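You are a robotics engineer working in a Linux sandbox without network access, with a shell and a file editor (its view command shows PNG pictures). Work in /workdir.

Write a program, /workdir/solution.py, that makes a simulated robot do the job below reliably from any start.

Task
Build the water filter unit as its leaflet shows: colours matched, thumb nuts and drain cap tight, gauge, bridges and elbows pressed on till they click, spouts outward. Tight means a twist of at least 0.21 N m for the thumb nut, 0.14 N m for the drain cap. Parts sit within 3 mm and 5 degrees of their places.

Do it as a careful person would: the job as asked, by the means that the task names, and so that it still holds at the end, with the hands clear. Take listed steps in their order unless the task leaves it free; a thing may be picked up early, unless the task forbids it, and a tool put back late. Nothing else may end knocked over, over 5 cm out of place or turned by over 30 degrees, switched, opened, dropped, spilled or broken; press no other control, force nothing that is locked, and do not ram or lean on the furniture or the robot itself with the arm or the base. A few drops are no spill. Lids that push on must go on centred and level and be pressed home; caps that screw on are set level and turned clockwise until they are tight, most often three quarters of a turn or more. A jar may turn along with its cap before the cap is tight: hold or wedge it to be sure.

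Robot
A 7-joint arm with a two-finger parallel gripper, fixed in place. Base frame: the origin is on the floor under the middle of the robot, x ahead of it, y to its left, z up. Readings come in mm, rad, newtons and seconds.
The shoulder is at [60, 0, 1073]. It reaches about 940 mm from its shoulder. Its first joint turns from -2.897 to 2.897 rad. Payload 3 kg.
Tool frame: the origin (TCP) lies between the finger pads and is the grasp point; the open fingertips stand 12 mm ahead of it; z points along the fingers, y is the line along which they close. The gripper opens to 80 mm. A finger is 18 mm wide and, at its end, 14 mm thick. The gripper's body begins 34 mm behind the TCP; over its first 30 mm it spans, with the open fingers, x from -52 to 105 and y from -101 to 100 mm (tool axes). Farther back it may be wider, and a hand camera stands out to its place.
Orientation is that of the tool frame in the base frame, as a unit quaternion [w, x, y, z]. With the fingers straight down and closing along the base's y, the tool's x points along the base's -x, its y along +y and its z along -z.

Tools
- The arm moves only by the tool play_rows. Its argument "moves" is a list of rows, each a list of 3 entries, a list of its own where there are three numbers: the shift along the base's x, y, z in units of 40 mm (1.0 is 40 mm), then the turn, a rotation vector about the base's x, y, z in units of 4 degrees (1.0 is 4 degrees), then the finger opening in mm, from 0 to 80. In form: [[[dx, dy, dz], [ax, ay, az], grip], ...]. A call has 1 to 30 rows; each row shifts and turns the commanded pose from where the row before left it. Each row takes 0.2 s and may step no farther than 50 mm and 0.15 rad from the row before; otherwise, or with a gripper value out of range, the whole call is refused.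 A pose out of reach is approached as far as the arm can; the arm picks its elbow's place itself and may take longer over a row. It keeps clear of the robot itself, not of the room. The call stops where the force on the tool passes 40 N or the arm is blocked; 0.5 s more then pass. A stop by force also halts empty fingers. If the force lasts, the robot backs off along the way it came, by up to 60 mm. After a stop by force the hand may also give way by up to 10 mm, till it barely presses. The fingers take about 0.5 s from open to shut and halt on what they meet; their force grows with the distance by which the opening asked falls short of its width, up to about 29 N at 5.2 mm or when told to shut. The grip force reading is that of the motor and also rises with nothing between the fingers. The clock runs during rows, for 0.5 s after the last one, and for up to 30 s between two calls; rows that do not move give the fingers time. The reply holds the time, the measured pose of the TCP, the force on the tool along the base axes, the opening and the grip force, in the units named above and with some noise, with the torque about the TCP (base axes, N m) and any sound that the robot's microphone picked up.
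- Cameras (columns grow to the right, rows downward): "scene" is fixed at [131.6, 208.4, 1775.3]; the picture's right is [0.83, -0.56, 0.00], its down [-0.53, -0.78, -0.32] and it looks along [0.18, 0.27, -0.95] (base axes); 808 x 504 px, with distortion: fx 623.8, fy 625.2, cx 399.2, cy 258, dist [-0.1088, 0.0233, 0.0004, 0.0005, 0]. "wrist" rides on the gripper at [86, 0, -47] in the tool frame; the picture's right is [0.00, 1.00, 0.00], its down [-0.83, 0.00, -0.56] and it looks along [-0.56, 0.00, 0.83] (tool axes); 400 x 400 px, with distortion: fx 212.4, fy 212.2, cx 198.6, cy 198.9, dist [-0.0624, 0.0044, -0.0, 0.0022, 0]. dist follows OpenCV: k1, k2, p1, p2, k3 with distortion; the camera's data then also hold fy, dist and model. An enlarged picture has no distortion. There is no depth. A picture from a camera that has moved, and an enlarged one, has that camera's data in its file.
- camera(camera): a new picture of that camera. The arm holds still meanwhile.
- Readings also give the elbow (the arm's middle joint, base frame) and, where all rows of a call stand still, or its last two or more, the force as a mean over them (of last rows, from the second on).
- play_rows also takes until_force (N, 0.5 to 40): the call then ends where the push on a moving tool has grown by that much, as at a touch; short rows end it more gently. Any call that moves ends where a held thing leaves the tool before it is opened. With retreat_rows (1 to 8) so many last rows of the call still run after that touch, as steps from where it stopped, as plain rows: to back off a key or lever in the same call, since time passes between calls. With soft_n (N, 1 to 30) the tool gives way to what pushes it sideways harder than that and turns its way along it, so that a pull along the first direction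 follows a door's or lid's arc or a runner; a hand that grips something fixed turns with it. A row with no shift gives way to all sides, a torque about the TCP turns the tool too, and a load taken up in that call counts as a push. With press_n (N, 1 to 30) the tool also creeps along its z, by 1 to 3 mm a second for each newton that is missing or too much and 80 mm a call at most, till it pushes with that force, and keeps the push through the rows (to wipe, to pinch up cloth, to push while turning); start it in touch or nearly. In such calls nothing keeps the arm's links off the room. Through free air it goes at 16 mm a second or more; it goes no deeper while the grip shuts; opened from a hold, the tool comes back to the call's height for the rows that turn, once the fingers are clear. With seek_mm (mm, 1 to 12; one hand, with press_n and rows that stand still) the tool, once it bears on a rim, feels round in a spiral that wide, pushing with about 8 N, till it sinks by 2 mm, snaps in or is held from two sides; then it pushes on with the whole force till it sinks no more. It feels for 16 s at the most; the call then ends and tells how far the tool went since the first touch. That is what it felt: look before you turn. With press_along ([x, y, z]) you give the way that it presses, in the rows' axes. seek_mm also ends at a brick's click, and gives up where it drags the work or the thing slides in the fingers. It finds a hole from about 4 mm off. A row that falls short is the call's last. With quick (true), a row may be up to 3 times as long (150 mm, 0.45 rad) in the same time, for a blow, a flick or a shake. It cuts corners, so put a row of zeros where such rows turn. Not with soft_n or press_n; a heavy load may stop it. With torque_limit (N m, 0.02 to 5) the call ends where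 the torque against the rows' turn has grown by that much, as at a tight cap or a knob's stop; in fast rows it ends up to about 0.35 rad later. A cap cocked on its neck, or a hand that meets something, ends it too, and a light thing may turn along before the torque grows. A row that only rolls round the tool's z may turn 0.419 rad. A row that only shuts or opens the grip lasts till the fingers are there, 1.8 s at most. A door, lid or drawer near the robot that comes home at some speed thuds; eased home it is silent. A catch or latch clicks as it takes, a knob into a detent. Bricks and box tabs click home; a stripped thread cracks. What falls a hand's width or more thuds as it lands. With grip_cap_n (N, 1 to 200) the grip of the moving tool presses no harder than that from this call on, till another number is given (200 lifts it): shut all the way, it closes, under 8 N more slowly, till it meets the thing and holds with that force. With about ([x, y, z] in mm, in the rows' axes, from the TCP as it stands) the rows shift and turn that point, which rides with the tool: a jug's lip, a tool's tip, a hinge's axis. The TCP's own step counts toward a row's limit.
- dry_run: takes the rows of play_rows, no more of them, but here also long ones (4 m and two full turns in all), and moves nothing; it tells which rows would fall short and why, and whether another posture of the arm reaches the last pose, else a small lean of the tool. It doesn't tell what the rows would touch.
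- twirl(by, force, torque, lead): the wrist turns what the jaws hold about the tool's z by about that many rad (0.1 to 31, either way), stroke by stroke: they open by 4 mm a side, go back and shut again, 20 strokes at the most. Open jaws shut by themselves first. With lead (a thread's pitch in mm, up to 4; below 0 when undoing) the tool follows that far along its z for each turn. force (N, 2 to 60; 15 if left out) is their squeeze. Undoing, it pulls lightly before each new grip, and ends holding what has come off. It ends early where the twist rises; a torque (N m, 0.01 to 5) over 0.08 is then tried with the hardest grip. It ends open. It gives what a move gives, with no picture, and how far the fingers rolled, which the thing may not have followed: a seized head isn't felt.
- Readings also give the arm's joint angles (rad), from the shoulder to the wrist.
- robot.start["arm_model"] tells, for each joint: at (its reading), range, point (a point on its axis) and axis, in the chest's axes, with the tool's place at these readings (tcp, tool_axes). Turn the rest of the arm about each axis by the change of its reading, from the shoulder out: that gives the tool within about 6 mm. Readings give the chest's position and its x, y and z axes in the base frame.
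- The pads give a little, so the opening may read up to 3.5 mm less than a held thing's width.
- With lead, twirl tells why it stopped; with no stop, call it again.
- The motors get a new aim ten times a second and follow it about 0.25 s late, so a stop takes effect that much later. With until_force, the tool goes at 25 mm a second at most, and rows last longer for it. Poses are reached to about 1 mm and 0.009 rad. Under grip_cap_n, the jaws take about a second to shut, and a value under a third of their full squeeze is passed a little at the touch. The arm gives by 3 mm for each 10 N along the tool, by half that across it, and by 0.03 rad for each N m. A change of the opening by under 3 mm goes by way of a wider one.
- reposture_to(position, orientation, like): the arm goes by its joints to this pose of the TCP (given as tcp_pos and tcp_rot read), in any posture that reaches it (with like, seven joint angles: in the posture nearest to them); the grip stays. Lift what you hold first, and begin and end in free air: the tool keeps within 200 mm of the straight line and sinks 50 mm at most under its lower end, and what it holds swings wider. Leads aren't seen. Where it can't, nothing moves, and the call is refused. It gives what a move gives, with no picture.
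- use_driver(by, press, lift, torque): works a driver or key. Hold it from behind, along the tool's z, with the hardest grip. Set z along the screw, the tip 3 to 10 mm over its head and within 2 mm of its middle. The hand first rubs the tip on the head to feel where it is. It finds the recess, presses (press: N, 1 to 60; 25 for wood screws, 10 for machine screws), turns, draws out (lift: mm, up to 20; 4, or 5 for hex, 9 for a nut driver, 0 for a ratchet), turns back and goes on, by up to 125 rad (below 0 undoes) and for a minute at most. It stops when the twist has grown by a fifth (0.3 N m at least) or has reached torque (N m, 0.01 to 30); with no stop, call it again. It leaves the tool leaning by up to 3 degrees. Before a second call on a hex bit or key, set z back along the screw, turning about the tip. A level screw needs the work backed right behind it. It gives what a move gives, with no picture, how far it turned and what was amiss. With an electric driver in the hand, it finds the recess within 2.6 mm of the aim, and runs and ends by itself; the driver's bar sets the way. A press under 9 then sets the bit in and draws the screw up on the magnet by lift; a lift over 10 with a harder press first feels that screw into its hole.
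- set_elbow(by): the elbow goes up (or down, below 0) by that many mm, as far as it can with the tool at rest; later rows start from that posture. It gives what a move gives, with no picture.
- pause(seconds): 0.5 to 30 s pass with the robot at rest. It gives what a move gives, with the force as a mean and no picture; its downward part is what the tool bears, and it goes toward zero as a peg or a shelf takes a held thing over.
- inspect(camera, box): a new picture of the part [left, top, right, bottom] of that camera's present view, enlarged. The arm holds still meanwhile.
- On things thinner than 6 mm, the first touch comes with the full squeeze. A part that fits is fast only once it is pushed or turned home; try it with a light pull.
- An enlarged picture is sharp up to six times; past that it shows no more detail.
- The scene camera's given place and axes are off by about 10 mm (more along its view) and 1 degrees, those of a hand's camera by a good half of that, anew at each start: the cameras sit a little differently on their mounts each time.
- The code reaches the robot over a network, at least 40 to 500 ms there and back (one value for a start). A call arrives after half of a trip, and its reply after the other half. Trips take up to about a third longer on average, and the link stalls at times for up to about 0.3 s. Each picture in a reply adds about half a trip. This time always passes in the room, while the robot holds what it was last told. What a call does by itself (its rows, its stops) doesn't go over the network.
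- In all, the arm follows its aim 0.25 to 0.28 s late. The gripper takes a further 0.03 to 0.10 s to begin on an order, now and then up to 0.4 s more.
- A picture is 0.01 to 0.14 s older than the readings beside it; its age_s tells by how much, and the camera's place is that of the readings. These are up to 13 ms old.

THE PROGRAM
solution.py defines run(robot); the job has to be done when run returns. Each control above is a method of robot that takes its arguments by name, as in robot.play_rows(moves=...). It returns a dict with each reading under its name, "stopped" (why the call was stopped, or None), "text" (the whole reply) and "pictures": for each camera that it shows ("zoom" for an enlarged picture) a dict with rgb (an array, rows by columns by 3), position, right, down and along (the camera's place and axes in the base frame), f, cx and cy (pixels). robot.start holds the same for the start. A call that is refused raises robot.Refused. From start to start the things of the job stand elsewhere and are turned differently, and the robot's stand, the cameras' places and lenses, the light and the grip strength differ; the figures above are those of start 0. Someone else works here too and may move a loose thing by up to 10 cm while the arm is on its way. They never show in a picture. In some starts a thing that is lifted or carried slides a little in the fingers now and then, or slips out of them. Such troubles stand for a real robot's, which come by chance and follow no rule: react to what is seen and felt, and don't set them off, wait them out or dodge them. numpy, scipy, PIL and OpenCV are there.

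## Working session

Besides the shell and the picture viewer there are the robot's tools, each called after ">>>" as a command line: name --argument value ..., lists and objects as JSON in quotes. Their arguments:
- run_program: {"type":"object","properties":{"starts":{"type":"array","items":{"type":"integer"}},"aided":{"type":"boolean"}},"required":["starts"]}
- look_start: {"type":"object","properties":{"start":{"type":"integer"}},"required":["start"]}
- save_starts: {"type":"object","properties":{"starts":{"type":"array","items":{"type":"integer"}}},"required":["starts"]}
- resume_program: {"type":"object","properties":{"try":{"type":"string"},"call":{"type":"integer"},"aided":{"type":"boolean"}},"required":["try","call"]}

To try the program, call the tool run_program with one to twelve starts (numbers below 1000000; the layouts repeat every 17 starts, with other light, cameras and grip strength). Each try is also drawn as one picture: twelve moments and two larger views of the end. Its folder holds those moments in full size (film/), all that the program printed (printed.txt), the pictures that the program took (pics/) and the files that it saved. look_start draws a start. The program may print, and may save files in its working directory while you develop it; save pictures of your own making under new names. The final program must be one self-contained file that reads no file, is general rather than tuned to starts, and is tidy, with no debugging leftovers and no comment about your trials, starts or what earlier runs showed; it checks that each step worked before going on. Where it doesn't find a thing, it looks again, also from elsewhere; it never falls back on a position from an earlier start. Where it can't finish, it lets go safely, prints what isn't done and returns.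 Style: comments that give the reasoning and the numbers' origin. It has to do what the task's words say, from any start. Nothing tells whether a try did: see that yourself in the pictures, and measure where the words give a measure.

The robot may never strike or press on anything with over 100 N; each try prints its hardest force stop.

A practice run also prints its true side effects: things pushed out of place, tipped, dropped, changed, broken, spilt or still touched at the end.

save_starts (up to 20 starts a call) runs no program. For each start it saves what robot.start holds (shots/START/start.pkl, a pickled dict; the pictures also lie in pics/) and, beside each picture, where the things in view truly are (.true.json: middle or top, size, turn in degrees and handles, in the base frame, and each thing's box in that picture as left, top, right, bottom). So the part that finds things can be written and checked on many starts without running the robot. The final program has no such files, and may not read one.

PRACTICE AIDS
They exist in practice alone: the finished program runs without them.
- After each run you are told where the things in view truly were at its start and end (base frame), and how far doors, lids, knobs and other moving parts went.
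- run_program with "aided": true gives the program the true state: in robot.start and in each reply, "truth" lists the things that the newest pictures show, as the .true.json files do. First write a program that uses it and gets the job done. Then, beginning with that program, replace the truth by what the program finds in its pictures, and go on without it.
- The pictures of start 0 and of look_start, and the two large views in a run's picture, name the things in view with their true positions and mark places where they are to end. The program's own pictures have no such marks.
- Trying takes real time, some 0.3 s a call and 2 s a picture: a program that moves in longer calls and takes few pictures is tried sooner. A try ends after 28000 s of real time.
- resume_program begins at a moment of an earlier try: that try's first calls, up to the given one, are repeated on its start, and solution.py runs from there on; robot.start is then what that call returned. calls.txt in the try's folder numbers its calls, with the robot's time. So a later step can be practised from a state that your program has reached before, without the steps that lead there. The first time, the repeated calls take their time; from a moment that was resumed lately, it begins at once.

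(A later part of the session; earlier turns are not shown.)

```bash
cd /workdir && cat src/72_hands.py src/80_job.py
```

```text
# ---------------------------------------------------------------- handling the parts

class Hand:
    """Takes a part, keeps track of how it sits in the fingers, and sets it down."""

    def __init__(self, scout):
        self.scout, self.pilot = scout, scout.pilot
        self.arm, self.eyes, self.bench = scout.arm, scout.eyes, scout.bench
        self.held = None    # a Thing, placed in the tool's frame
        self.origin = None  # the same part where it was taken from
        self.width = 0

    @property
    def load(self):
        """Balls round what is held."""
        corners = self.held.corners if self.held else np.zeros((0, 3))
        return np.append(corners, np.full((len(corners), 1), 2), 1)

    @property
    def carried(self):
        return Thing(self.held.kind, self.arm.pose @ self.held.pose)

    def holds(self):
        """Whether the fingers are shut on something; a ring's 7.8 mm may read as 4.3."""
        return self.arm.grip == 0 and self.arm.width > 3

    def check_holds(self):
        if not self.holds():
            raise Setback(f"the {self.held.kind.name} slipped out")

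    def come_over(self, tool, q, height):
        """Comes to a pose that much higher than the tool's, or to one over all loose parts."""
        lowest = np.min(self.load[:, :3] @ tool.R[2], initial=-FINGERTIP)
        self.pilot.travel(tool, q, max(height, self.bench.level + OVERHEAD - tool.p[2] - lowest), self.load)

    def lower(self, goal, *settling):
        """Goes down to the goal, feeling for anything in the way."""
        over = Pose((*goal.p[:2], self.arm.pose.p[2]), goal.R)
        if not (self.arm.follow([over, goal.raised(2)], 15, until_force=3.5) and self.arm.settle(goal, *settling)):
            raise Setback("something was in the way")

    def grasp(self, move):
        arm, thing, pick = self.arm, move.thing, move.pick
        # Of the poses in which the part looks the same, this is the one that the grip refers to.
        hold = move.grip.pose @ Pose((0, pick.sweep, 0))
        thing.pose = pick.tool @ hold.inv()
        # The fingers spread only where the plan has room for that.
        arm.fingers(min(arm.grip, pick.opening))
        self.come_over(pick.tool, pick.q, 50)
        arm.fingers(pick.opening)
        self.scout.review()
        # The last look is taken with the fingertips just over the part.
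        self.lower(pick.tool.raised(max(thing.top - pick.tool.p[2] + 20, 5)), 1.5)
        self.scout.pinpoint(thing)
        self.lower(thing.pose @ hold, 0.8)
        arm.fingers(0)
        # The pads give by up to 3.5 mm.
        if not -4.5 < arm.width - move.grip.width < 2:
            arm.fingers(pick.opening)
            raise Setback(f"the fingers missed the {thing.kind.name}")
        self.width = arm.width

    def take(self, move):
        arm, thing = self.arm, move.thing
        self.grasp(move)
        arm.rest()
        # Shutting has centred the part between the pads, and squared it with them.
        grip = thing.pose @ move.grip.pose
        side = arm.pose.R[:, 1] * [1, 1, 0]
        twist = rotvec(arm.pose.R @ grip.R.T)[2]
        squared = Pose(grip.p + side * (side @ (arm.pose.p - grip.p)), turn(twist * UP) @ grip.R)
        self.origin = Thing(thing.kind, squared @ move.grip.pose.inv())
        self.bench.loose.remove(thing)
        self.held = Thing(thing.kind, arm.pose.inv() @ self.origin.pose)
        # A slow start lets the part settle in the pads. The heaviest weighs 2.2 N.
        if not (arm.rise(10, 5, until_force=9) and self.holds()):
            raise Setback(f"the {thing.kind.name} didn't come up")

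    def check_hold(self):
        """Follows a part that has slid in the pads: mostly downward, hardly across or round their axis."""
        self.check_holds()
        kind, held = self.held.kind, self.held.pose
        view = self.eyes.zoom(self.carried.corners, 12)
        down = unit(-view.tool.R[2] * [1, 0, 1])
        # A slide along the line of sight doesn't show.
        if abs(unit(self.held.middle - self.eyes.mount.p) @ down) > 0.85:
            return

        def slid(x):
            across = np.cross([0, 1, 0], down)
            return Pose(x[0] * across + x[1] * down, turn([0, x[2], 0])) @ held @ Pose.flat(0, 0, 0, x[3])

        # An elbow can turn in the pads, which shows if its spout is on the camera's side.
        prior = [0.5, 3, 0.02, 0.05 * (kind in ELBOWS.values() and held.R[0, 0] > 0.5)]
        x, share = max((fit([view], kind.solids, kind.paints, lambda x: view.tool @ slid(x), [0, start, 0, 0], prior,
                            (3, 1.5, 1, 0.8), self.bench.hiders()) for start in (0, 4, 8, 12, -4)),
                       key=lambda found: found[1] - 0.012 * abs(found[0][1]))
        # The picture tells a slide to about 2 mm and 3 degrees; the grasp itself is known better than that.
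        moved = share > 0.5 and (abs(x[1]) > 2.6 or abs(x[2]) > 3.5 * DEG)
        self.held.pose = slid(x * [moved, moved, moved, share > 0.6])

    def open(self):
        self.arm.fingers(self.width + RELEASE + 1.5)

    def let_go(self):
        """Opens and rises clear of the part; gives it as it was let go."""
        thing, self.held = self.carried, None
        self.open()
        self.arm.rise(max(thing.top - self.arm.pose.p[2] + 22, 5), 8)
        return thing

    def touch_down(self):
        """Lowers the held part, feeling for the bench or whatever else is under it, and lets go."""
        self.arm.rise(min(self.bench.level + 14 - self.carried.bottom, 0), 5, until_force=2)
        if not self.arm.state["stopped"]:
            self.arm.rise(-22, 1, until_force=2)
        return self.let_go()

    def set_down(self, move):
        """Puts the held part on the bench."""
        self.come_over(move.place.tool, move.place.q, 30)
        self.scout.review(self.carried.hiders)
        self.check_hold()
        # An unseen slide may have let the part down by 12 mm.
        self.lower(move.goal.raised(14) @ self.held.pose.inv(), 1.5)
        thing = self.touch_down()
        if move.thing.stands:
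            self.bench.loose.append(Thing(thing.kind, Pose.flat(*thing.pose.p[:2], self.bench.level, thing.pose.yaw)))
        else:
            self.scout.unsure.append(thing.middle)

    def back_off(self):
        """Draws back from whatever went wrong. What is stuck is left there, what is gone will be looked for."""
        arm, unsure = self.arm, self.scout.unsure
        # Under 10 N, even a weak grip doesn't slide off.
        free = arm.rise(35, 4, until_force=9)
        if self.held and not self.holds():
            # A drop is noticed late, so the part may lie anywhere along its way.
            unsure += list(np.linspace(self.origin.middle, arm.pose.p, 3))
            self.held = None
        elif self.held and not free:
            unsure.append(self.let_go().middle)

    def rake(self, stroke):
        """Pushes a part along the bench with the foot of the held cartridge."""
        arm, foot = self.arm, stroke.start.tool @ stroke.grip.pose.inv()
        self.come_over(stroke.start.tool, stroke.start.q, 50)
        self.scout.review(self.carried.hiders)
        self.check_hold()
        self.lower(foot.raised(12) @ self.held.pose.inv(), 1.5)
        # The cartridge may have slid in the pads, so the bench is felt for.
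        arm.rise(-13 - SKIM, 1, until_force=2)
        arm.rise(SKIM + 0.5, 2)
        if not arm.follow([arm.pose.shifted(stroke.way)], 5, until_force=5):
            self.scout.lose(stroke.thing)
            raise Setback(f"the {stroke.thing.kind.name} wouldn't slide")
        stroke.thing.pose = stroke.moved
        self.scout.lose(stroke.thing)
        arm.follow([arm.pose.shifted(-RUN_UP * unit(stroke.way))], 5)


class Fitter:
    """Puts the held part on its seat and makes it fast."""

    def __init__(self, hand):
        self.hand, self.scout, self.pilot = hand, hand.scout, hand.pilot
        self.arm, self.eyes, self.bench = hand.arm, hand.eyes, hand.bench
        self.flaws = []  # what is on its seat, but not as it should be

    def aim(self, step, seat):
        """The seat as a close look at what carries it shows it."""
        bench = self.bench
        host = next(thing for thing in bench.things() if thing.kind is step.host)
        mouth = seat.p + (bench.level + step.mouth - seat.p[2]) * UP
        view = self.eyes.zoom(mouth, 50)

        def shift(x):
            return Pose.about(mouth, x[2] * UP).shifted([x[0], x[1], 0])

        x, share = fit([view], host.kind.solids, host.kind.paints, lambda x: shift(x) @ host.pose, np.zeros(3),
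                       [1.5, 1.5, 0.003], (3, 1.5, 0.8, 0.6), bench.hiders([host]) + self.hand.carried.hiders)
        if share < 0.33 or np.linalg.norm(x[:2]) > 4:
            raise Setback(f"the {step.kind.name}'s seat isn't where it was")
        return shift(x) @ seat if share > 0.55 else seat

    def fit(self, move):
        hand, step, seat, q = self.hand, move.step, move.goal, move.place.q
        kind, depth = step.kind, step.mouth - step.seat.p[2]
        if kind.twist:
            start, stroke = self.pilot.widest_roll(move.place.tool, q, move.place.opening, max(move.place.cost, 0.5))
            seat, q = seat @ Pose.flat(0, 0, 0, -start), q + start * np.eye(7)[6]
        hand.come_over(seat @ hand.held.pose.inv(), q, depth + 30)
        hand.lower(seat.raised(depth + 28) @ hand.held.pose.inv(), 1.5)
        hand.check_hold()
        if kind is not HEAD:
            seat = self.aim(step, seat)
        holes = hand.held.pose(grid({HEAD: POST_XS, BRIDGE: (-16, 16)}.get(kind, 0), 0, 0))
        hand.lower(seat.raised(depth + 3) @ hand.held.pose.inv(), 0.6, holes)
        clicks = self.arm.clicks
        self.enter(kind, seat, depth)
        if kind.twist:
            self.screw(kind, seat, q, stroke)
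        elif step.clicks:
            self.snap(kind, seat, clicks)
        else:
            self.push(kind, seat)
        tool, thing = self.arm.pose, Thing(kind, seat)
        hand.let_go()
        if kind in ELBOWS.values():
            self.align(thing, tool)
        self.bench.fitted.append(thing)
        if not (kind.twist or step.clicks):
            self.verify(thing)

    def short(self, seat):
        return self.hand.carried.pose.p[2] - seat.p[2]

    def stuck(self, seat, height):
        """Whether the part is more than that over its seat, even if it has slid in the pads."""
        if self.short(seat) > height:
            self.hand.check_hold()
        return self.short(seat) > height

    def press(self, force, rows, **how):
        self.arm.stand(rows, press_n=force, press_along=[0, 0, -1], **how)
        self.hand.check_holds()

    def enter(self, kind, seat, depth):
        """Gets the part's hole over its peg, or its foot into its socket."""
        # A light press goes by about 2 mm a row; a hard one would go faster, and land with a knock.
        self.press(4, 5 + int(np.clip(self.short(seat) / 1.7, 0, 25)))
        for _ in range(2):
            if self.short(seat) > depth - 3.5:
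                self.press(6 if kind.twist else 9, 10, seek_mm=4)
        if self.stuck(seat, depth - 3):
            raise Setback(f"the {kind.name} didn't find its seat")

    def push(self, kind, seat):
        for force in (7, 7, 10, 13, 16):
            self.press(force, 7)
            if self.short(seat) < 1.5:
                return
        if self.stuck(seat, 5):
            raise Setback(f"the {kind.name} stuck {self.short(seat):.0f} mm over its seat")

    def resists(self):
        """Whether the part stays put under a light pull."""
        self.press(1, 5)
        return not self.arm.rise(4, 0.5, until_force=5) and self.hand.holds()

    def snap(self, kind, seat, clicks):
        """A firm push follows the click, and grows while there is none."""
        for force in (9, 13, 18):
            self.press(force, 7)
            if self.arm.clicks > clicks:
                return
        # The microphone may have missed it.
        if self.stuck(seat, 2) or not self.resists():
            raise Setback(f"the {kind.name} didn't click")

    def verify(self, thing):
        """Parts that neither click nor get tight are seen to sit on their seats, if need be from another side."""
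        for yaw in (None, 0, 70, -70):
            if yaw is None or self.scout.look_down_on(thing.middle, 290, [yaw], (0, -10)):
                x, share = fit([self.eyes.zoom(thing.corners, 12)], thing.kind.solids, thing.kind.paints,
                               thing.pose.shifted, np.zeros(3), [0.7, 0.7, 5], (4, 2, 1, 0.8),
                               self.bench.hiders([thing]))
                if share > 0.42 and x[2] < 3:
                    return
        self.bench.fitted.remove(thing)
        self.scout.unsure.append(thing.middle)
        raise Setback(f"the {thing.kind.name} doesn't sit on its seat")

    def align(self, thing, tool):
        """An elbow whose spout is seen to be askew is taken again, turned, which pops it loose, and pressed anew."""
        arm, hand, seat = self.arm, self.hand, thing.pose
        for _ in range(3):
            x, share = fit([self.eyes.zoom(thing.corners, 12)], thing.kind.solids, thing.kind.paints,
                           lambda x: seat @ Pose.flat(*x), np.zeros(4), [1, 1, 1, 0.3], (5, 3, 1.5, 0.8),
                           self.bench.hiders())
            # Half of the 5 degrees allowed is left for the picture's error.
            if share < 0.6 or abs(x[3]) < 2.5 * DEG:
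                return
            hand.lower(tool, 0.8)
            arm.fingers(0)
            hand.held = Thing(thing.kind, arm.pose.inv() @ seat @ Pose.flat(0, 0, 0, x[3]))
            self.roll(seat.p, x[3], 2 * DEG)
            self.snap(thing.kind, seat, arm.clicks)
            hand.let_go()
        self.flaws.append(f"the {thing.kind.name} may point askew")

    def roll(self, axis, angle, pace, **how):
        """Turns the hand clockwise about the upright through axis, by pace rad a row."""
        tool, rows = self.arm.pose, int(abs(angle) / pace) + 1
        return self.arm.follow([Pose.about(axis, -angle * (i + 1) / rows * UP) @ tool for i in range(rows)], **how)

    def screw(self, kind, seat, q, stroke):
        arm, hand, twists = self.arm, self.hand, []
        regrip = Pose(seat.p + (kind.grips[0] + 1) * UP, (seat @ hand.held.pose.inv()).R)

        def turned():
            # The last joint does most of the roll, so it tells which turn the hand is in.
            rolled = arm.q[6] - q[6]
            return rolled + wrap(rotvec(regrip.R @ arm.pose.R.T)[2] - rolled)

        # A nut takes six turns, the cap three.
        for _ in range(int(20 * np.pi / stroke) + 3):
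            free = self.roll(seat.p, stroke - turned(), 0.13, press_n=2, torque_limit=0.1)
            if not free and self.tighten(kind, seat, stroke - turned(), twists):
                return
            hand.open()
            self.roll(seat.p, -turned(), 0.13)
            arm.settle(regrip, 1)
            arm.fingers(0)
            hand.check_holds()
        if not self.resists():
            raise Setback(f"the {kind.name} didn't take its thread")
        self.flaws.append(f"a {kind.name} didn't get tight")

    def tighten(self, kind, seat, room, twists):
        """Turns on in small steps till the twist is well over the one asked for; twists gathers the excess."""
        for _ in range(int(min(room, 60 * DEG) / (2.5 * DEG))):
            self.roll(seat.p, 2.5 * DEG, 1.3 * DEG)
            twists.append(self.arm.state["torque"][2] - kind.twist)
            # Readings scatter by 0.03 N m; from about 0.4 N m on, the base turns along.
            if twists[-1] > 0.16 or np.sum(np.greater(twists, 0.08)) > 1:
                return True
        # A weak grip skips over the flutes before that.
        return len(twists) >= 24 and np.percentile(twists[-24:], 75) > 0.03
# ---------------------------------------------------------------- the job

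# How much may go by without a part being fitted: a move counts 1, a setback 4, a dead end 14.
PATIENCE = 45


class Job:
    def __init__(self, robot):
        self.arm = Arm(robot)
        self.bench = Bench(self.arm.chain.shoulder)
        self.pilot = Pilot(self.arm, self.bench)
        self.scout, self.planner = Scout(Eyes(robot, self.arm), self.pilot), Planner(self.pilot)
        self.hand = Hand(self.scout)
        self.fitter = Fitter(self.hand)
        self.steps, self.patience = None, PATIENCE

    def prepare(self):
        self.scout.locate_base()
        self.scout.calibrate()
        self.steps = leaflet(self.scout.socket_colours(self.scout.survey()))
        self.scout.look_again()

    def advance(self):
        self.patience -= 1
        move = self.planner.next_move(self.steps)
        if not move:
            self.patience -= 9
            self.scout.look_again(all_over=True)
            raise Setback("no way to go on")
        self.carry_out(move)
        if self.scout.unsure:
            self.scout.look_again()

    def carry_out(self, move):
        hand, reach = self.hand, move.pick
        try:
            if not hand.held:
                hand.take(move)
            if move.stroke:
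                reach = move.stroke.start
                hand.rake(move.stroke)
            reach = move.place
            if not move.step:
                return hand.set_down(move)
            self.fitter.fit(move)
        except Setback:
            self.pilot.spurned.append(reach.tool)
            self.scout.unsure.append(move.thing.middle)
            raise
        self.patience = PATIENCE
        self.steps[0].remove(move.step)
        group_done = not self.steps[0]
        self.steps = [group for group in self.steps if group]
        # Tightening may turn the base.
        if group_done or move.step.kind.twist:
            self.scout.check_base()

    def recover(self):
        """Empties the hand and looks at what has become of things."""
        hand = self.hand
        self.planner.checked.clear()
        hand.back_off()
        if hand.held:
            move = self.planner.putting_down(hand.origin, Grip(hand.held.pose.inv(), hand.width, 0))
            self.carry_out(move)
            self.scout.unsure.append(move.goal.p)
        if self.steps is not None:
            self.scout.check_base()
            self.scout.look_again()

    def work(self):
        shaken = False
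        while self.steps != [] and self.patience > 0:
            try:
                if shaken:
                    self.recover()
                shaken = False
                self.advance() if self.steps else self.prepare()
            except Setback as setback:
                print("Setback:", setback)
                self.patience, shaken = self.patience - 4, True

    def leave(self):
        """Lets go of what is still held, lifts the hand clear and tells what isn't done."""
        self.hand.back_off()
        if self.hand.held:
            self.hand.touch_down()
        self.arm.rise(max(self.bench.level + 300 - self.arm.pose.p[2], 0))
        left = ["all of it"] if self.steps is None else [step.kind.name for group in self.steps for step in group]
        left += self.fitter.flaws
        print("Not done: " + ", ".join(left) if left else "Done: the filter unit is built.")


def run(robot):
    job = Job(robot)
    job.work()
    job.leave()
```

```bash
cd /workdir && cat dev/wrap.py dev/ev.sh dev/rt.py dev/lib.py dev/cl.py dev/pv2.py dev/ov.py dev/ed.py dev/build.sh; ls runs | tail -20
```

```text
# ======== development wrapper (never part of the final file)
import pickle as _pickle, traceback as _tb, time as _time, sys as _sys, os as _os, glob as _glob
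np.set_printoptions(precision=2, suppress=True, linewidth=170)
DEV = {'cl': [], 'calls': [], 'fits': [], 'marks': []}
_KN = {k.name: k for k in KINDS + [BASE]}
_print, _out = print, open('dev.txt', 'w')
def print(*a, **k):
    if a and re.match('Setback|Not done|Done|\ncpu|\nCRASH', str(a[0])):
        _print('[%d]' % _n(), *[str(x).strip() for x in a]); _print('\n**[%d]' % _n(), *a, file=_out, flush=True, end='')
    else: _print(*a, **k, file=_out, flush=True)
def _v(a, n=1): return '(' + ','.join('%.*f' % (n, x) for x in a) + ')'
def _n(): return len(DEV['calls']) - 1
class _Spy:
    def __init__(s, robot):
        s._r = robot; s.start = robot.start; s.Refused = robot.Refused
        s._log('start', {}, robot.start)
    def _log(s, name, kw, r):
        r = dict(r)
        if r.get('pictures'):
            r['pictures'] = {k: {**p, 'rgb': cv2.imencode('.png', np.ascontiguousarray(p['rgb']))[1]} for k, p in r['pictures'].items()}
        f = _sys._getframe(2); where = []
        while f and len(where) < 9:
            where.append(f.f_code.co_name); f = f.f_back
        DEV['calls'].append((name, kw, r, where))
    def __getattr__(s, name):
        def f(**kw):
            try: r = getattr(s._r, name)(**kw)
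            except s.Refused as e:
                print('   REFUSED', name, str(e)[:200]); DEV['calls'].append((name, kw, {'refused': str(e)}, [])); raise
            s._log(name, kw, r)
            notes = [l for l in r['text'].split('\n') if re.search('heard|leant|blocked|left the|slid', l) and 'as far along' not in l and l != 'heard: snap']
            if 'seek_mm' in kw: print(' SEEK', end='')
            if r.get('stopped') and not re.search('as much as was asked|amount asked|it sank and bears', r['stopped']): notes.append(r['stopped'])
            if notes: print(' !![%d %s]' % (_n(), name[:6]), *[n[:110] for n in dict.fromkeys(notes)], end='')
            return r
        return f
_fit0 = fit
def fit(views, solids, paints, pose_of, start, prior, *a, **k):
    x, share = _fit0(views, solids, paints, pose_of, start, prior, *a, **k)
    names = []; f = _sys._getframe(1)
    while f and len(names) < 4: names.append(f.f_code.co_name); f = f.f_back
    who = 'hold' if 'check_hold' in names else 'exam' if 'examined' in names else names[0]
    if len(views) <= 3 and 'find' not in names:
        hid = a[1] if len(a) > 1 else ()
        try: P, N, C = outline(views[0], placed(solids, pose_of(x)) + views[0].near(np.vstack([s.points for s in placed(solids, pose_of(x))]), list(hid) + views[0].hiders, 20), paints); uv = views[0].project(P)
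        except Exception: uv = np.zeros((0, 2))
        tag = {'refined': 'pin', 'check_base': 'base', 'verify': 'ver'}.get(who, who)
        if tag == 'hold': DEV['hold'].append((_n(), tag, x, share, uv))
        elif 'closest' in names: DEV['cl'].append((_n(), tag, x, share, uv))
        elif tag != 'exam':
            DEV['fits'].append((_n(), tag, x, share, uv))
            print(' %s%s%.2f' % (tag, _v(x if tag == 'ver' else list(x[:2]) + [a for a in x[-1:] / DEG if abs(a) > .25]), share), end='')
    return x, share
def _truth(thing, T):
    mid = thing.middle
    t = min(T, key=lambda t: np.linalg.norm(t['centre'] - mid) + 99 * (thing.kind.name.split()[-1] not in t['name']))
    return t, t['centre'] - mid
_T = lambda t: (t.kind.name, t.pose.p, t.pose.R)
_check_hold = Hand.check_hold
def _check_hold2(h):
    DEV['hold'] = []; before = h.held.pose; was = _T(h.held); _check_hold(h)
    DEV.setdefault('holds', []).append((_n(), was, [_T(t) for t in h.bench.things()], 'check_hold'))
    if DEV['hold']:
        r = max(DEV['hold'], key=lambda r: r[3] - .012 * abs(r[2][1])); DEV['fits'].append(r); x = r[2]
        print(' hold%s%.2f%s' % (_v([x[0], x[1]] + [a for a in x[2:] / DEG if a]), r[3], '*APPLIED' * bool(np.abs(before.p - h.held.pose.p).max() > .5)), end='')
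    else: print(' hold-skip', end='')
    T = DEV['calls'][-1][2].get('truth')
    if T:
        t, d = _truth(h.carried, T)
        if 40 > np.linalg.norm(d) and (np.linalg.norm(d) > 2.2 or abs(t['tilt'] - h.carried.pose.tilt / DEG) > 1.5): print(' TRUE%s t%s' % (_v(d), t['tilt']), end='')
Hand.check_hold = _check_hold2
_close_look = Scout.close_look
def _close_look2(s, thing):
    DEV['cl'] = []; found, share = _close_look(s, thing); DEV['fits'].append(max(DEV['cl'], key=lambda r: r[3]))
    print(' pin%s%.2f' % (_v(list((found.middle - thing.middle)[:2]) + [a for a in [rotvec(found.pose.R @ thing.pose.R.T)[2] / DEG] if abs(a) > .25]), share), end=''); return found, share
Scout.close_look = _close_look2
_examined = Scout.examined
def _examined2(s, rough):
    r = _examined(s, rough); Bi = s.bench.base.pose.inv(); T = DEV['calls'][-1][2].get('truth')
    print('\n  #%d exam %s%s t%.0f ->' % (_n(), rough.kind.name, _v(Bi(rough.middle), 0), rough.pose.tilt / DEG), *['%s t%.0f' % (_v(Bi(t.middle), 0), t.pose.tilt / DEG) for t in r], end='')
    if T:
        t, d = _truth((r + [rough])[0], T); print(' TRUE%s t%s' % (_v(d), t['tilt']), end='')
    return r
Scout.examined = _examined2
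_survey = Scout.survey
def _survey2(s, *a, **k):
    r = _survey(s, *a, **k); print('\n#%d survey' % _n(), a, 'missing', [k.name for k in KINDS if s.missing(k)], end=''); return r
Scout.survey = _survey2
def _state(job):
    b, e, p = job.bench, job.scout.eyes, job.planner
    T = lambda t: (t.kind.name, t.pose.p, t.pose.R)
    colours = job.__dict__.get('_colours')
    return dict(base=T(b.base), loose=[T(t) for t in b.loose], fitted=[T(t) for t in b.fitted], area=b.area,
                furniture=(b.furniture.frame.p, b.furniture.frame.R, b.furniture.tops),
                eyes=dict(fix=e.fix, offset=e.offset, gain=e.gain), mount=(e.mount.p, e.mount.R), lens=DEV['lens'], start=DEV['start'],
                steps=[[(s.kind.name, s.seat.p, s.seat.R, s.mouth, s.host.name) for s in g] for g in job.steps], time=job.arm.state['time_s'], call=_n(), q=job.arm.q)
def _restore(job, D):
    b, e = job.bench, job.scout.eyes
    T = lambda t: Thing(_KN[t[0]], Pose(t[1], t[2]))
    b.base, b.loose, b.fitted, b.area = T(D['base']), [T(t) for t in D['loose']], [T(t) for t in D['fitted']], D['area']
    b.furniture = Relief(Pose(*D['furniture'][:2]), D['furniture'][2])
    for sock, c in zip(SOCKETS, ('orange', 'black', 'teal', 'green')): sock.colour = c
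    e.__dict__.update(D['eyes']); e.mount = Pose(*D['mount'])
    job.steps = [[Step(_KN[k], Pose(p, R), m, _KN[h]) for k, p, R, m, h in g] for g in D['steps']]
_advance, _carry, _init = Job.advance, Job.carry_out, Job.__init__
def _advance2(job):
    DEV['marks'].append(_state(job)); _advance(job)
def _carry2(job, m):
    Bi = job.bench.base.pose.inv()
    print('\n#%d %s%s%s c%.1f L%d s%.1f%s' % (_n(), m.thing.kind.name + ' FALLEN' * (not m.thing.stands), _v(Bi(m.thing.pose.p)[:2], 0), '' if m.step else '>' + _v(Bi(m.goal.p)[:2], 0), m.cost, 180.5 - m.pick.tool.tilt / DEG, m.pick.q[2], ' SW' * bool(m.pick.sweep)), end='')
    if m.stroke: k = m.stroke; print(' RAKE %s%s>%s c%.1f L%d slant%d' % (k.thing.kind.name, _v(Bi(k.thing.pose.p)[:2], 0), _v(Bi(k.moved.p)[:2], 0), k.cost, 180.5 - k.start.tool.tilt / DEG, .5 + (k.start.tool @ k.grip.pose.inv()).tilt / DEG), end='')
    DEV['move'] = m; _carry(job, m)
def _init2(job, robot):
    found = None
    if robot.start['time_s'] > 0:
        files = _glob.glob('/workdir/dev/resume.pkl'); pass
        found = min(_pickle.load(open(files[0], 'rb')), key=lambda D: np.abs(D['q'] - robot.start['joint angles']).max())
        print('mark', found['call'], np.abs(found['q'] - robot.start['joint angles']).max())
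        robot.start = {**robot.start, 'pictures': {'wrist': found['lens']}, 'arm_model': found['start']['arm_model']}
    DEV['lens'] = robot.start['pictures']['wrist']; DEV['start'] = {k: v for k, v in robot.start.items() if k not in ('pictures', 'truth')}
    _init(job, robot); DEV['job'] = job
    if found: _restore(job, found); DEV['survey'] = found['eyes']
Job.advance, Job.carry_out, Job.__init__ = _advance2, _carry2, _init2
_tighten, _let_go = Fitter.tighten, Hand.let_go
def _let_go2(h):
    m = DEV['move']
    if m.step and 'fit' == _sys._getframe(1).f_code.co_name: print(' end%s' % _v(h.bench.base.pose.R.T @ (h.carried.pose.p - _sys._getframe(1).f_locals['seat'].p)), end='')
    return _let_go(h)
Hand.let_go = _let_go2
def _tighten2(f, *a):
    n = _n(); r = _tighten(f, *a)
    print(' T%s%s' % (_v([c[2]['torque'][2] * 100 for c in DEV['calls'][n:] if 'torque' in c[2]], 0), r), end=''); return r
Fitter.tighten = _tighten2
_run = run
def run(robot):
    t0 = _time.process_time()
    try: _run(_Spy(robot))
    except Exception: print('\nCRASH ' + ' < '.join('%s:%d' % (f.name, f.lineno) for f in _tb.extract_tb(_sys.exc_info()[2])[::-1][:6]), repr(_sys.exc_info()[1]))
    finally:
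        DEV.pop('move', 0); job = DEV.pop('job'); e = job.scout.eyes; DEV['survey'] = dict(fix=e.fix, offset=e.offset, gain=e.gain, base=(job.bench.base.pose.p, job.bench.base.pose.R))
        _pickle.dump(DEV['marks'], open('marks.pkl', 'wb'))
        _pickle.dump(DEV, open('log.pkl', 'wb')); import resource; print('\ncpu %.0f s, rss %d, calls %d, pictures %d' % (_time.process_time() - t0, resource.getrusage(0).ru_maxrss // 1024, len(DEV['calls']), sum(bool(c[2].get('pictures')) for c in DEV['calls'])))
#!/bin/bash
# shows only the notable lines of a run's dev.txt
grep -E '\*\*|!!|exam|survey|RAKE|FALLEN|TRUE|APPLIED|SEEK' runs/$1/dev.txt | grep -vE '^\*\*\[[0-9]+\] *$' | cut -c1-${2:-300}
exec(open('/workdir/dev/lib.py').read())
class R:
    def __init__(s,st): s.start=st
def restore(run,k=-1):
    D=pickle.load(open(f'/workdir/runs/{run}/marks.pkl','rb'))[k]
    L=getlog(run); st={}
    for c in L['calls'][:D['call']+1]:
        if 'tcp_pos' in c[2]: st=c[2]
    arm=Arm(R({**D['start'],**st})); b=Bench(arm.chain.shoulder)
    T=lambda t: Thing(KN[t[0]],Pose(t[1],t[2]))
    b.base,b.loose,b.fitted,b.area=T(D['base']),[T(t) for t in D['loose']],[T(t) for t in D['fitted']],D['area']
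    b.furniture=Relief(Pose(*D['furniture'][:2]),D['furniture'][2])
    steps=[[Step(KN[k],Pose(p,R_),m,KN[h]) for k,p,R_,m,h in g] for g in D['steps']]
    P=Planner(Pilot(arm,b))
    return D,b,P,steps
if __name__=='__main__':
    D,b,P,steps=restore('019_start3'); print(D['call'])
    m=P.next_move(steps); pi=P.pilot
    print(m.thing.kind.name,m.pick.tool.p,m.pick.q,pi.arm.pose.p,pi.arm.q)
    start=pi.arm.pose; goal=m.pick.tool; columns=b.columns()
    for h in np.arange(160,520,20):
        tops=[Pose((*p.p[:2],b.level+h),p.R) for p in (start,goal)]
        ends,reached=pi.chain.solve(*stacked(tops),[pi.arm.q,m.pick.q])
        path=np.linspace(*ends,40); balls=pi.balls(path,48)
        print(h,reached,pi.room(balls,columns,40).min(),pi.room(balls,columns,40)[[0,-1]],(balls[...,2]-balls[...,3]).min()-b.level,ends[1])
import glob, pickle, re, json, sys
from scipy.ndimage import gaussian_filter1d
for f in sorted(glob.glob('/workdir/src/*.py')): exec(compile(open(f).read(),f,'exec'))
np.set_printoptions(precision=2,suppress=True,linewidth=170)
def draw(view,solids,paints=None,k=1,tag=''):
    im=cv2.resize(view.rgb[...,::-1],None,fx=k,fy=k,interpolation=cv2.INTER_CUBIC)
    paints=paints or list({s.colour for s in solids if s.colour})
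    try:
        P,N,C=outline(view,solids,paints)
        for u in view.project(P): cv2.circle(im,tuple(int(round(((a+.5)*k-.5)*16)) for a in u),14,(255,0,255),-1,cv2.LINE_AA,4)
    except ValueError: pass
    cv2.putText(im,tag,(3,12),0,.45,(0,255,255),1)
    return im
def tile(ims,cols,out='/workdir/dev/t.png',size=None):
    if size: ims=[cv2.resize(i,None,fx=size/max(i.shape[:2]),fy=size/max(i.shape[:2]),interpolation=cv2.INTER_AREA) for i in ims]
    h=max(i.shape[0] for i in ims); w=max(i.shape[1] for i in ims)
    rows=-(-len(ims)//cols); W=np.zeros((rows*h,cols*w,3),np.uint8)
    for i,im in enumerate(ims): W[i//cols*h:i//cols*h+im.shape[0],i%cols*w:i%cols*w+im.shape[1]]=im
    cv2.imwrite(out,W)
def load(run,pat,fix=None):
    out=[]
    for e in pickle.load(open(glob.glob(f'/workdir/runs/{run}*/log.pkl')[0],'rb')):
        if re.search(pat,e['tag']):
            v=View(e['pic'],fix); v.tag=e['tag']; v.state=e.get('state'); out.append(v)
    return out
def shape_fit(views,make,x0,reaches=(2,1.2,.8,.5),paints=None,prior=3.0,label=''):
    """make(x)->placed solids; gradient edges where the paint isn't a known one."""
    x0=np.array(x0,float); x=x0.copy()
    for reach in reaches:
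        S=make(x); M=[]
        for v in views:
            try: P,N,C=outline(v,S,paints or list({s.colour for s in S if s.colour}))
            except ValueError: continue
            if len(P)<5: continue
            uv=v.project(P); sc=v.px_per_mm(P.mean(0)); R=int(max(2,reach*sc))
            own=np.argmin([np.abs((P@s.faces[:,:3].T+s.faces[:,3]).max(1))+np.array([abs(cv2.pointPolygonTest(h,tuple(map(float,u)),True)) for u in uv]) for s in S for h in [cv2.convexHull(v.project(s.points).astype(np.float32))]],axis=0)
            st=np.arange(-R-3,R+4); rgb=v.sample(uv[:,None]+N[:,None]*st[:,None])
            g=np.linalg.norm(gaussian_filter1d(rgb,.8,axis=1,order=1),axis=2)
            k=np.argmax(g[:,3:-3]*(1-.4*abs(st[3:-3])/R),1)+3; r=np.arange(len(k))
            a,b,c=g[r,k-1],g[r,k],g[r,k+1]; o=st[k]+np.clip(.5*(c-a)/np.maximum(2*b-a-c,1e-6),-.7,.7); f=b>2.5
            kn=np.isin(C,list(HUES))
            if kn.any(): o[kn],f[kn]=find_edges(v,uv[kn],N[kn],C[kn],R)
            M.append((v,own[f],(uv+N*o[:,None])[f],sc))
        def res(x):
            S=make(x); out=[]
            for v,own,E,sc in M:
                H=[cv2.convexHull(v.project(s.points).astype(np.float32)) for s in S]
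                out+=[cv2.pointPolygonTest(H[i],(float(e[0]),float(e[1])),True)/sc for i,e in zip(own,E)]
            return np.array(out)
        for it in range(3):
            r=res(x); J=np.column_stack([(res(x+d)-r)/.05 for d in np.eye(len(x))*.05])
            w=1/(1+(r/(reach*.4))**2)**2/.15**2*.2
            H=J.T*w@J+np.eye(len(x))/prior**2
            x=x-np.linalg.solve(H,J.T@(w*r)+(x-x0)/prior**2)
    print(label,x,'\n     sd',np.sqrt(np.diag(np.linalg.inv(H))),'med',np.median(abs(r)).round(3),len(r))
    return x
def start(s):
    d=pickle.load(open(f'/workdir/shots/{s}/start.pkl','rb'))
    T=json.load(open(f'/workdir/shots/{s}/pics/000_scene.true.json'))['things']
    b=[t for t in T if t['name']=='filter base'][0]
    return d,T,Pose.flat(b['centre'][0],b['centre'][1],740,b['yaw']*DEG)
def scene_fix(v,T):
    P=np.array([t['centre'] for t in T if t['size'][2]<31 and 'box' in t]); U=np.array([[(t['box'][0]+t['box'][2])/2-.5,(t['box'][1]+t['box'][3])/2-.5] for t in T if t['size'][2]<31 and 'box' in t])
    r=least_squares(lambda x:np.append((v.project(P,v.given.nudged(x))-U).ravel(),x/[10,10,15,.02,.02,.02]*.5),np.zeros(6),loss='soft_l1')
    return r.x
def tp(st):
    w,x,y,z=st['tcp_rot']; return Pose(st['tcp_pos'],Rotation.from_quat([x,y,z,w]).as_matrix())
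def getlog(run):
    return pickle.load(open(sorted(glob.glob(f'/workdir/runs/{run}/log.pkl'))[-1],'rb'))
def unpack(p): return {**p,'rgb':cv2.imdecode(p['rgb'],1)}
def shots(L,pat='.',cal=None):
    """Views of the calls whose stack matches pat; cal = dict(fix, offset, gain)."""
    out=[]; st=None
    for i,(name,kw,r,where) in enumerate(L['calls']):
        if 'tcp_pos' in r: st=r
        if r.get('pictures') and re.search(pat,' '.join(where)):
            for cam,p in r['pictures'].items():
                p=unpack(p); hand=kw.get('camera',cam)=='wrist'
                if cal and hand: p['position']=p['position']-cal['offset']
                v=View(p,cal['fix'] if cal and hand else None); v.tool=tp(st); v.state=st; v.i=i; v.tag='%d %s'%(i,' '.join(where[1:3])); v.age=p.get('age_s'); v.truth=r.get('truth')
                if hand: v.hiders=placed(finger_solids(st['width']),v.tool,hide=True)
                v.balance(cal['gain'] if cal and hand else None); out.append(v)
    return out
KN={k.name:k for k in KINDS+[BASE]}
def runof(s): return '01%d_start%d'%(7 if s<6 else 8,s)
def things_of(run,L=None):
    import os
    f=f'/workdir/runs/{run}/known.pkl'
    return [Thing(KN[n],Pose(p,R)) for n,p,R in (pickle.load(open(f,'rb')) if os.path.exists(f) else (L or getlog(run))['things'])]
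# cl.py run from to : lists the calls of a run
exec(open('/workdir/dev/lib.py').read())
L=getlog(sys.argv[1]+'*'*('start' not in sys.argv[1])); a,b=int(sys.argv[2]),int(sys.argv[3]) if len(sys.argv)>3 else None
B=Pose(*L['survey']['base']); Bi=B.inv()
for i,(name,kw,r,where) in list(enumerate(L['calls']))[a:b]:
    if 'tcp_pos' not in r: print(i,name,where[:2] or r); continue
    if name=='pause' and '-p' not in sys.argv: continue
    k={x:y for x,y in kw.items() if x not in('moves','position','orientation','like','press_along')}
    mv='%dr %s g%.0f'%(len(kw['moves']),(B.R.T@np.sum([m[0] for m in kw['moves']],0)*40).round(1),kw['moves'][-1][2]) if 'moves' in kw else ''
    print(i,'%.0fs'%r['time_s'],name[:6],'<'.join(w for w in where if w not in('call','play','<genexpr>','follow'))[:24],mv,k or '','->',Bi(r['tcp_pos']).round(1),'F',(B.R.T@r['force']).round(1),'Tz',r['torque'][2],'w',r['width'],(r['stopped'] or '')[:40])
    if '-t' in sys.argv: print(r['text'])
# pv2.py size run:call ... : shows the pictures of these calls
exec(open('/workdir/dev/lib.py').read())
ims=[]; logs={}
for a in sys.argv[2:]:
    run,ns=a.split(':'); L=logs.get(run) or logs.setdefault(run,getlog(run))
    for n in ns.split(','):
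        i=max(i for i in range(int(n)+1) if L['calls'][i][2].get('pictures'))
        im=unpack(list(L['calls'][i][2]['pictures'].values())[0])['rgb'][...,::-1].copy()
        k=int(sys.argv[1])/im.shape[0]; im=cv2.resize(im,None,fx=k,fy=k,interpolation=cv2.INTER_AREA)
        cv2.putText(im,'%s %d'%(run[4:],i),(3,14),0,.5,(0,255,255),1); ims.append(im)
tile(ims,min(len(ims),1500//int(sys.argv[1])))
# ov.py run [regex] [from] [to] [size]: overlays of the single-view fits
exec(open('/workdir/dev/lib.py').read())
L=getlog(sys.argv[1]+'*'*('start' not in sys.argv[1])); pat=sys.argv[2] if len(sys.argv)>2 else '.'
a,b=(int(sys.argv[3]),int(sys.argv[4])) if len(sys.argv)>4 else (0,10**6); size=int(sys.argv[5]) if len(sys.argv)>5 else 300
ims=[]
for n,tag,x,share,uv in L['fits']:
    if not(a<=n<=b and re.search(pat,tag)): continue
    i=max(i for i in range(n+1) if L['calls'][i][2].get('pictures'))
    p=unpack(list(L['calls'][i][2]['pictures'].values())[0]); im=p['rgb'][...,::-1]; k=size/im.shape[0]
    im=cv2.resize(im,None,fx=k,fy=k,interpolation=cv2.INTER_AREA)
    for u in uv: cv2.circle(im,tuple(int(round(((c+.5)*k-.5)*16)) for c in u),12,(255,0,255),-1,cv2.LINE_AA,4)
    cv2.putText(im,'%d %s %.2f'%(n,tag,share),(3,14),0,.5,(0,255,255),1); ims.append(im)
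tile(ims,min(len(ims),1500//size)); print(len(ims))
def sub(f,a,b,n=1):
    f='/workdir/src/'+f if '/' not in f else f
    s=open(f).read(); assert a in s,(f,a); open(f,'w').write(s.replace(a,b,n))
def between(f,a,b,new):
    f='/workdir/src/'+f if '/' not in f else f
    s=open(f).read(); i=s.index(a); j=s.index(b,i) if b else len(s); open(f,'w').write(s[:i]+new+s[j:])
#!/bin/bash
# build.sh [dev files...]: concatenates src/*.py (and the given dev files) into solution.py
cd /workdir; python3 - "$@" <<'PY'
import glob,sys
open('solution.py','w').write('\n\n\n'.join(open(f).read().strip('\n') for f in sorted(glob.glob('src/*.py'))+sys.argv[1:])+'\n')
PY
python3 -m py_compile solution.py && wc -l solution.py
024_start7
024_start8
024_start9
025_start9
026_start2
026_start6
026_start7
026_start8
027_start8
028_start5
028_start8
029_start10
029_start11
029_start12
029_start16
029_start19
029_start22
029_start24
029_start26
029_start6
```

```bash
cd /workdir && dev/ev.sh 029_start24 | cut -c1-220 | head -90
```

```text
#106 survey () missing []
#333 black cartridge(-316,-104)>(-316,-104) c0.0 L0 s0.0 RAKE seal ring(-137,125)>(-209,145) c0.3 L0 slant0 pin(-0.1,0.3)0.80 hold(0.4,-0.5,-0.0)0.78 hold(0.5,-0.2,0.2)0.79
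  #391 exam seal ring(-204,153,4) t0 -> (-205,153,4) t0 TRUE(0.0,-0.1,0.2) t0
#391 gauge(244,-46) c0.0 L0 s0.0 pin(0.7,0.0)0.86 hold(0.3,0.1,-1.8)0.71 aim(0.1,0.5)0.82 SEEK end(0.5,-0.6,0.3)
#695 seal ring(51,-196) c0.1 L0 s0.0 pin(-0.0,-0.3)0.93 !![713 repost] heard: thud stopped: the held thing left the tool; the commanded pose is now the measured one the held thing left the tool; the commanded pose is now
**[713] Setback: stopped on the way base(-0.0,0.1)0.92
  #739 exam seal ring(-185,99,4) t0 -> (-186,99,4) t0 TRUE(0.1,-0.0,0.2) t0
#758 seal ring(-262,-80) c0.3 L10 s0.0 pin(0.1,1.1)0.93 hold(0.6,2.2,-0.2)0.90 TRUE(-0.5,0.0,-3.1) t0 aim(0.0,0.2)0.87 end(0.0,1.1,2.7) ver(-0.4,0.6,0.6)0.92
**[868] Setback: the thumb nut has been moved base(-0.2,0.1)0.92
  #893 exam thumb nut(17,-27,201) t90 -> TRUE(45.0,28.2,-41.3) t0
  #894 exam thumb nut(-452,269,41) t90 -> TRUE(-83.0,-319.7,-32.7) t0
  #903 exam thumb nut(71,-35,171) t90 -> TRUE(12.7,72.4,-10.7) t0
  #913 exam thumb nut(-451,69,15) t90 -> TRUE(57.4,-178.1,-6.7) t0
  #932 exam thumb nut(-285,-14,8) t180 -> (-284,-17,16) t162 TRUE(-0.5,0.6,-7.6) t0
#932 thumb nut FALLEN(-284,-19)>(-287,-113) c2.7 L20 s0.0 pin(3.5,9.6,-8.7)0.47
**[940] Setback: the thumb nut isn't where it was base(0.1,-0.1)0.92
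  #966 exam thumb nut(-286,-16,8) t0 -> (-286,-16,15) t162 TRUE(0.1,-0.2,-7.1) t0
#966 thumb nut FALLEN(-287,-18)>(-288,-113) c2.7 L20 s0.0 pin(6.9,-4.4,-4.2)0.37
**[975] Setback: the thumb nut isn't where it was base(-0.1,0.2)0.92
  #1002 exam thumb nut(-285,-14,8) t180 -> TRUE(-1.5,-1.7,0.6) t0
  #1012 exam thumb nut(348,-84,15) t90 -> TRUE(67.6,179.1,-6.7) t0
  #1021 exam thumb nut(296,-83,41) t90 -> TRUE(103.4,141.7,-32.7) t0
  #1031 exam thumb nut(-411,103,41) t90 -> TRUE(4.9,-173.6,-32.7) t0
  #1114 exam thumb nut(-285,-17,8) t0 -> (-285,-16,9) t9 TRUE(-0.7,-0.4,-0.5) t0
#1114 survey ((-50, -25.0, 0),) missing []
#1114 thumb nut FALLEN(-285,-15)>(-300,-75) c0.2 L0 s0.0 pin(-1.3,-0.8,74.0)0.60
**[1122] Setback: the thumb nut stands otherwise than it seemed base(0.1,-0.3)0.92
#1140 thumb nut FALLEN(-287,-17)>(-300,-75) c0.1 L0 s0.0 pin(1.9,0.2,-66.6)0.63
**[1148] Setback: the thumb nut stands otherwise than it seemed base(-0.2,0.1)0.92
#1166 thumb nut FALLEN(-284,-15)>(-285,-30) c0.3 L0 s0.0 pin(-0.0,1.7,3.1)0.58 hold(0.7,-0.2,-4.2)0.67 TRUE(0.4,1.8,-1.0) t10
  #1211 exam thumb nut(364,-91,8) t0 -> TRUE(61.2,195.8,0.6) t0
  #1221 exam thumb nut(-287,-24,8) t180 -> TRUE(-1.3,-2.2,0.6) t0
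  #1234 exam thumb nut(-362,143,41) t90 -> TRUE(-66.2,-173.4,-32.7) t0
  #1318 exam thumb nut(-287,-26,8) t180 -> (-286,-27,15) t164 TRUE(-0.2,0.3,-6.5) t0
#1318 survey ((-50, -25.0, 0),) missing []
#1318 thumb nut FALLEN(-285,-28)>(-288,-113) c3.4 L15 s0.0 pin(2.2,5.1,10.8)0.37
**[1326] Setback: the thumb nut isn't where it was base(0.2,0.0)0.92
  #1352 exam thumb nut(-288,-24,8) t180 -> (-287,-27,12) t159 TRUE(0.4,-0.4,-4.2) t0
#1391 head(79,-137) c0.3 L0 s0.0 pin(1.0,-0.8)0.86 !![1406 play_r] stopped in row 3: the held thing left the tool; the commanded pose is now the measured one
**[1406] Setback: the head didn't come up base(-0.2,0.0)0.92
  #1434 exam head(80,-136,17) t0 -> (80,-136,17) t0 TRUE(0.1,-0.4,0.1) t0
#1474 thumb nut(269,92) c0.5 L0 s0.8 pin(-0.2,-0.2)0.92 hold(-0.1,0.5,0.1)0.86 aim(0.7,0.3)0.67 SEEK T(-6,17,16,17,20,20,5,7,0,19,28,28,39)True end(-0.5,0.3,0.6) base(-0.3,0.4)0.92
#1651 survey ((-50, -25.0, 0),) missing []
**[1651] Setback: no way to go on base(0.0,0.2)0.92
#1733 survey ((-50, -25.0, 0),) missing []
**[1733] Setback: no way to go on base(-0.1,-0.1)0.92
#1815 survey ((-50, -25.0, 0),) missing []
**[1815] Setback: no way to go on base(0.1,0.0)0.92
#1897 survey ((-50, -25.0, 0),) missing []
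**[1897] Setback: no way to go on
**[1899] Not done: thumb nut, bridge, bridge, bridge, red elbow, blue elbow
```

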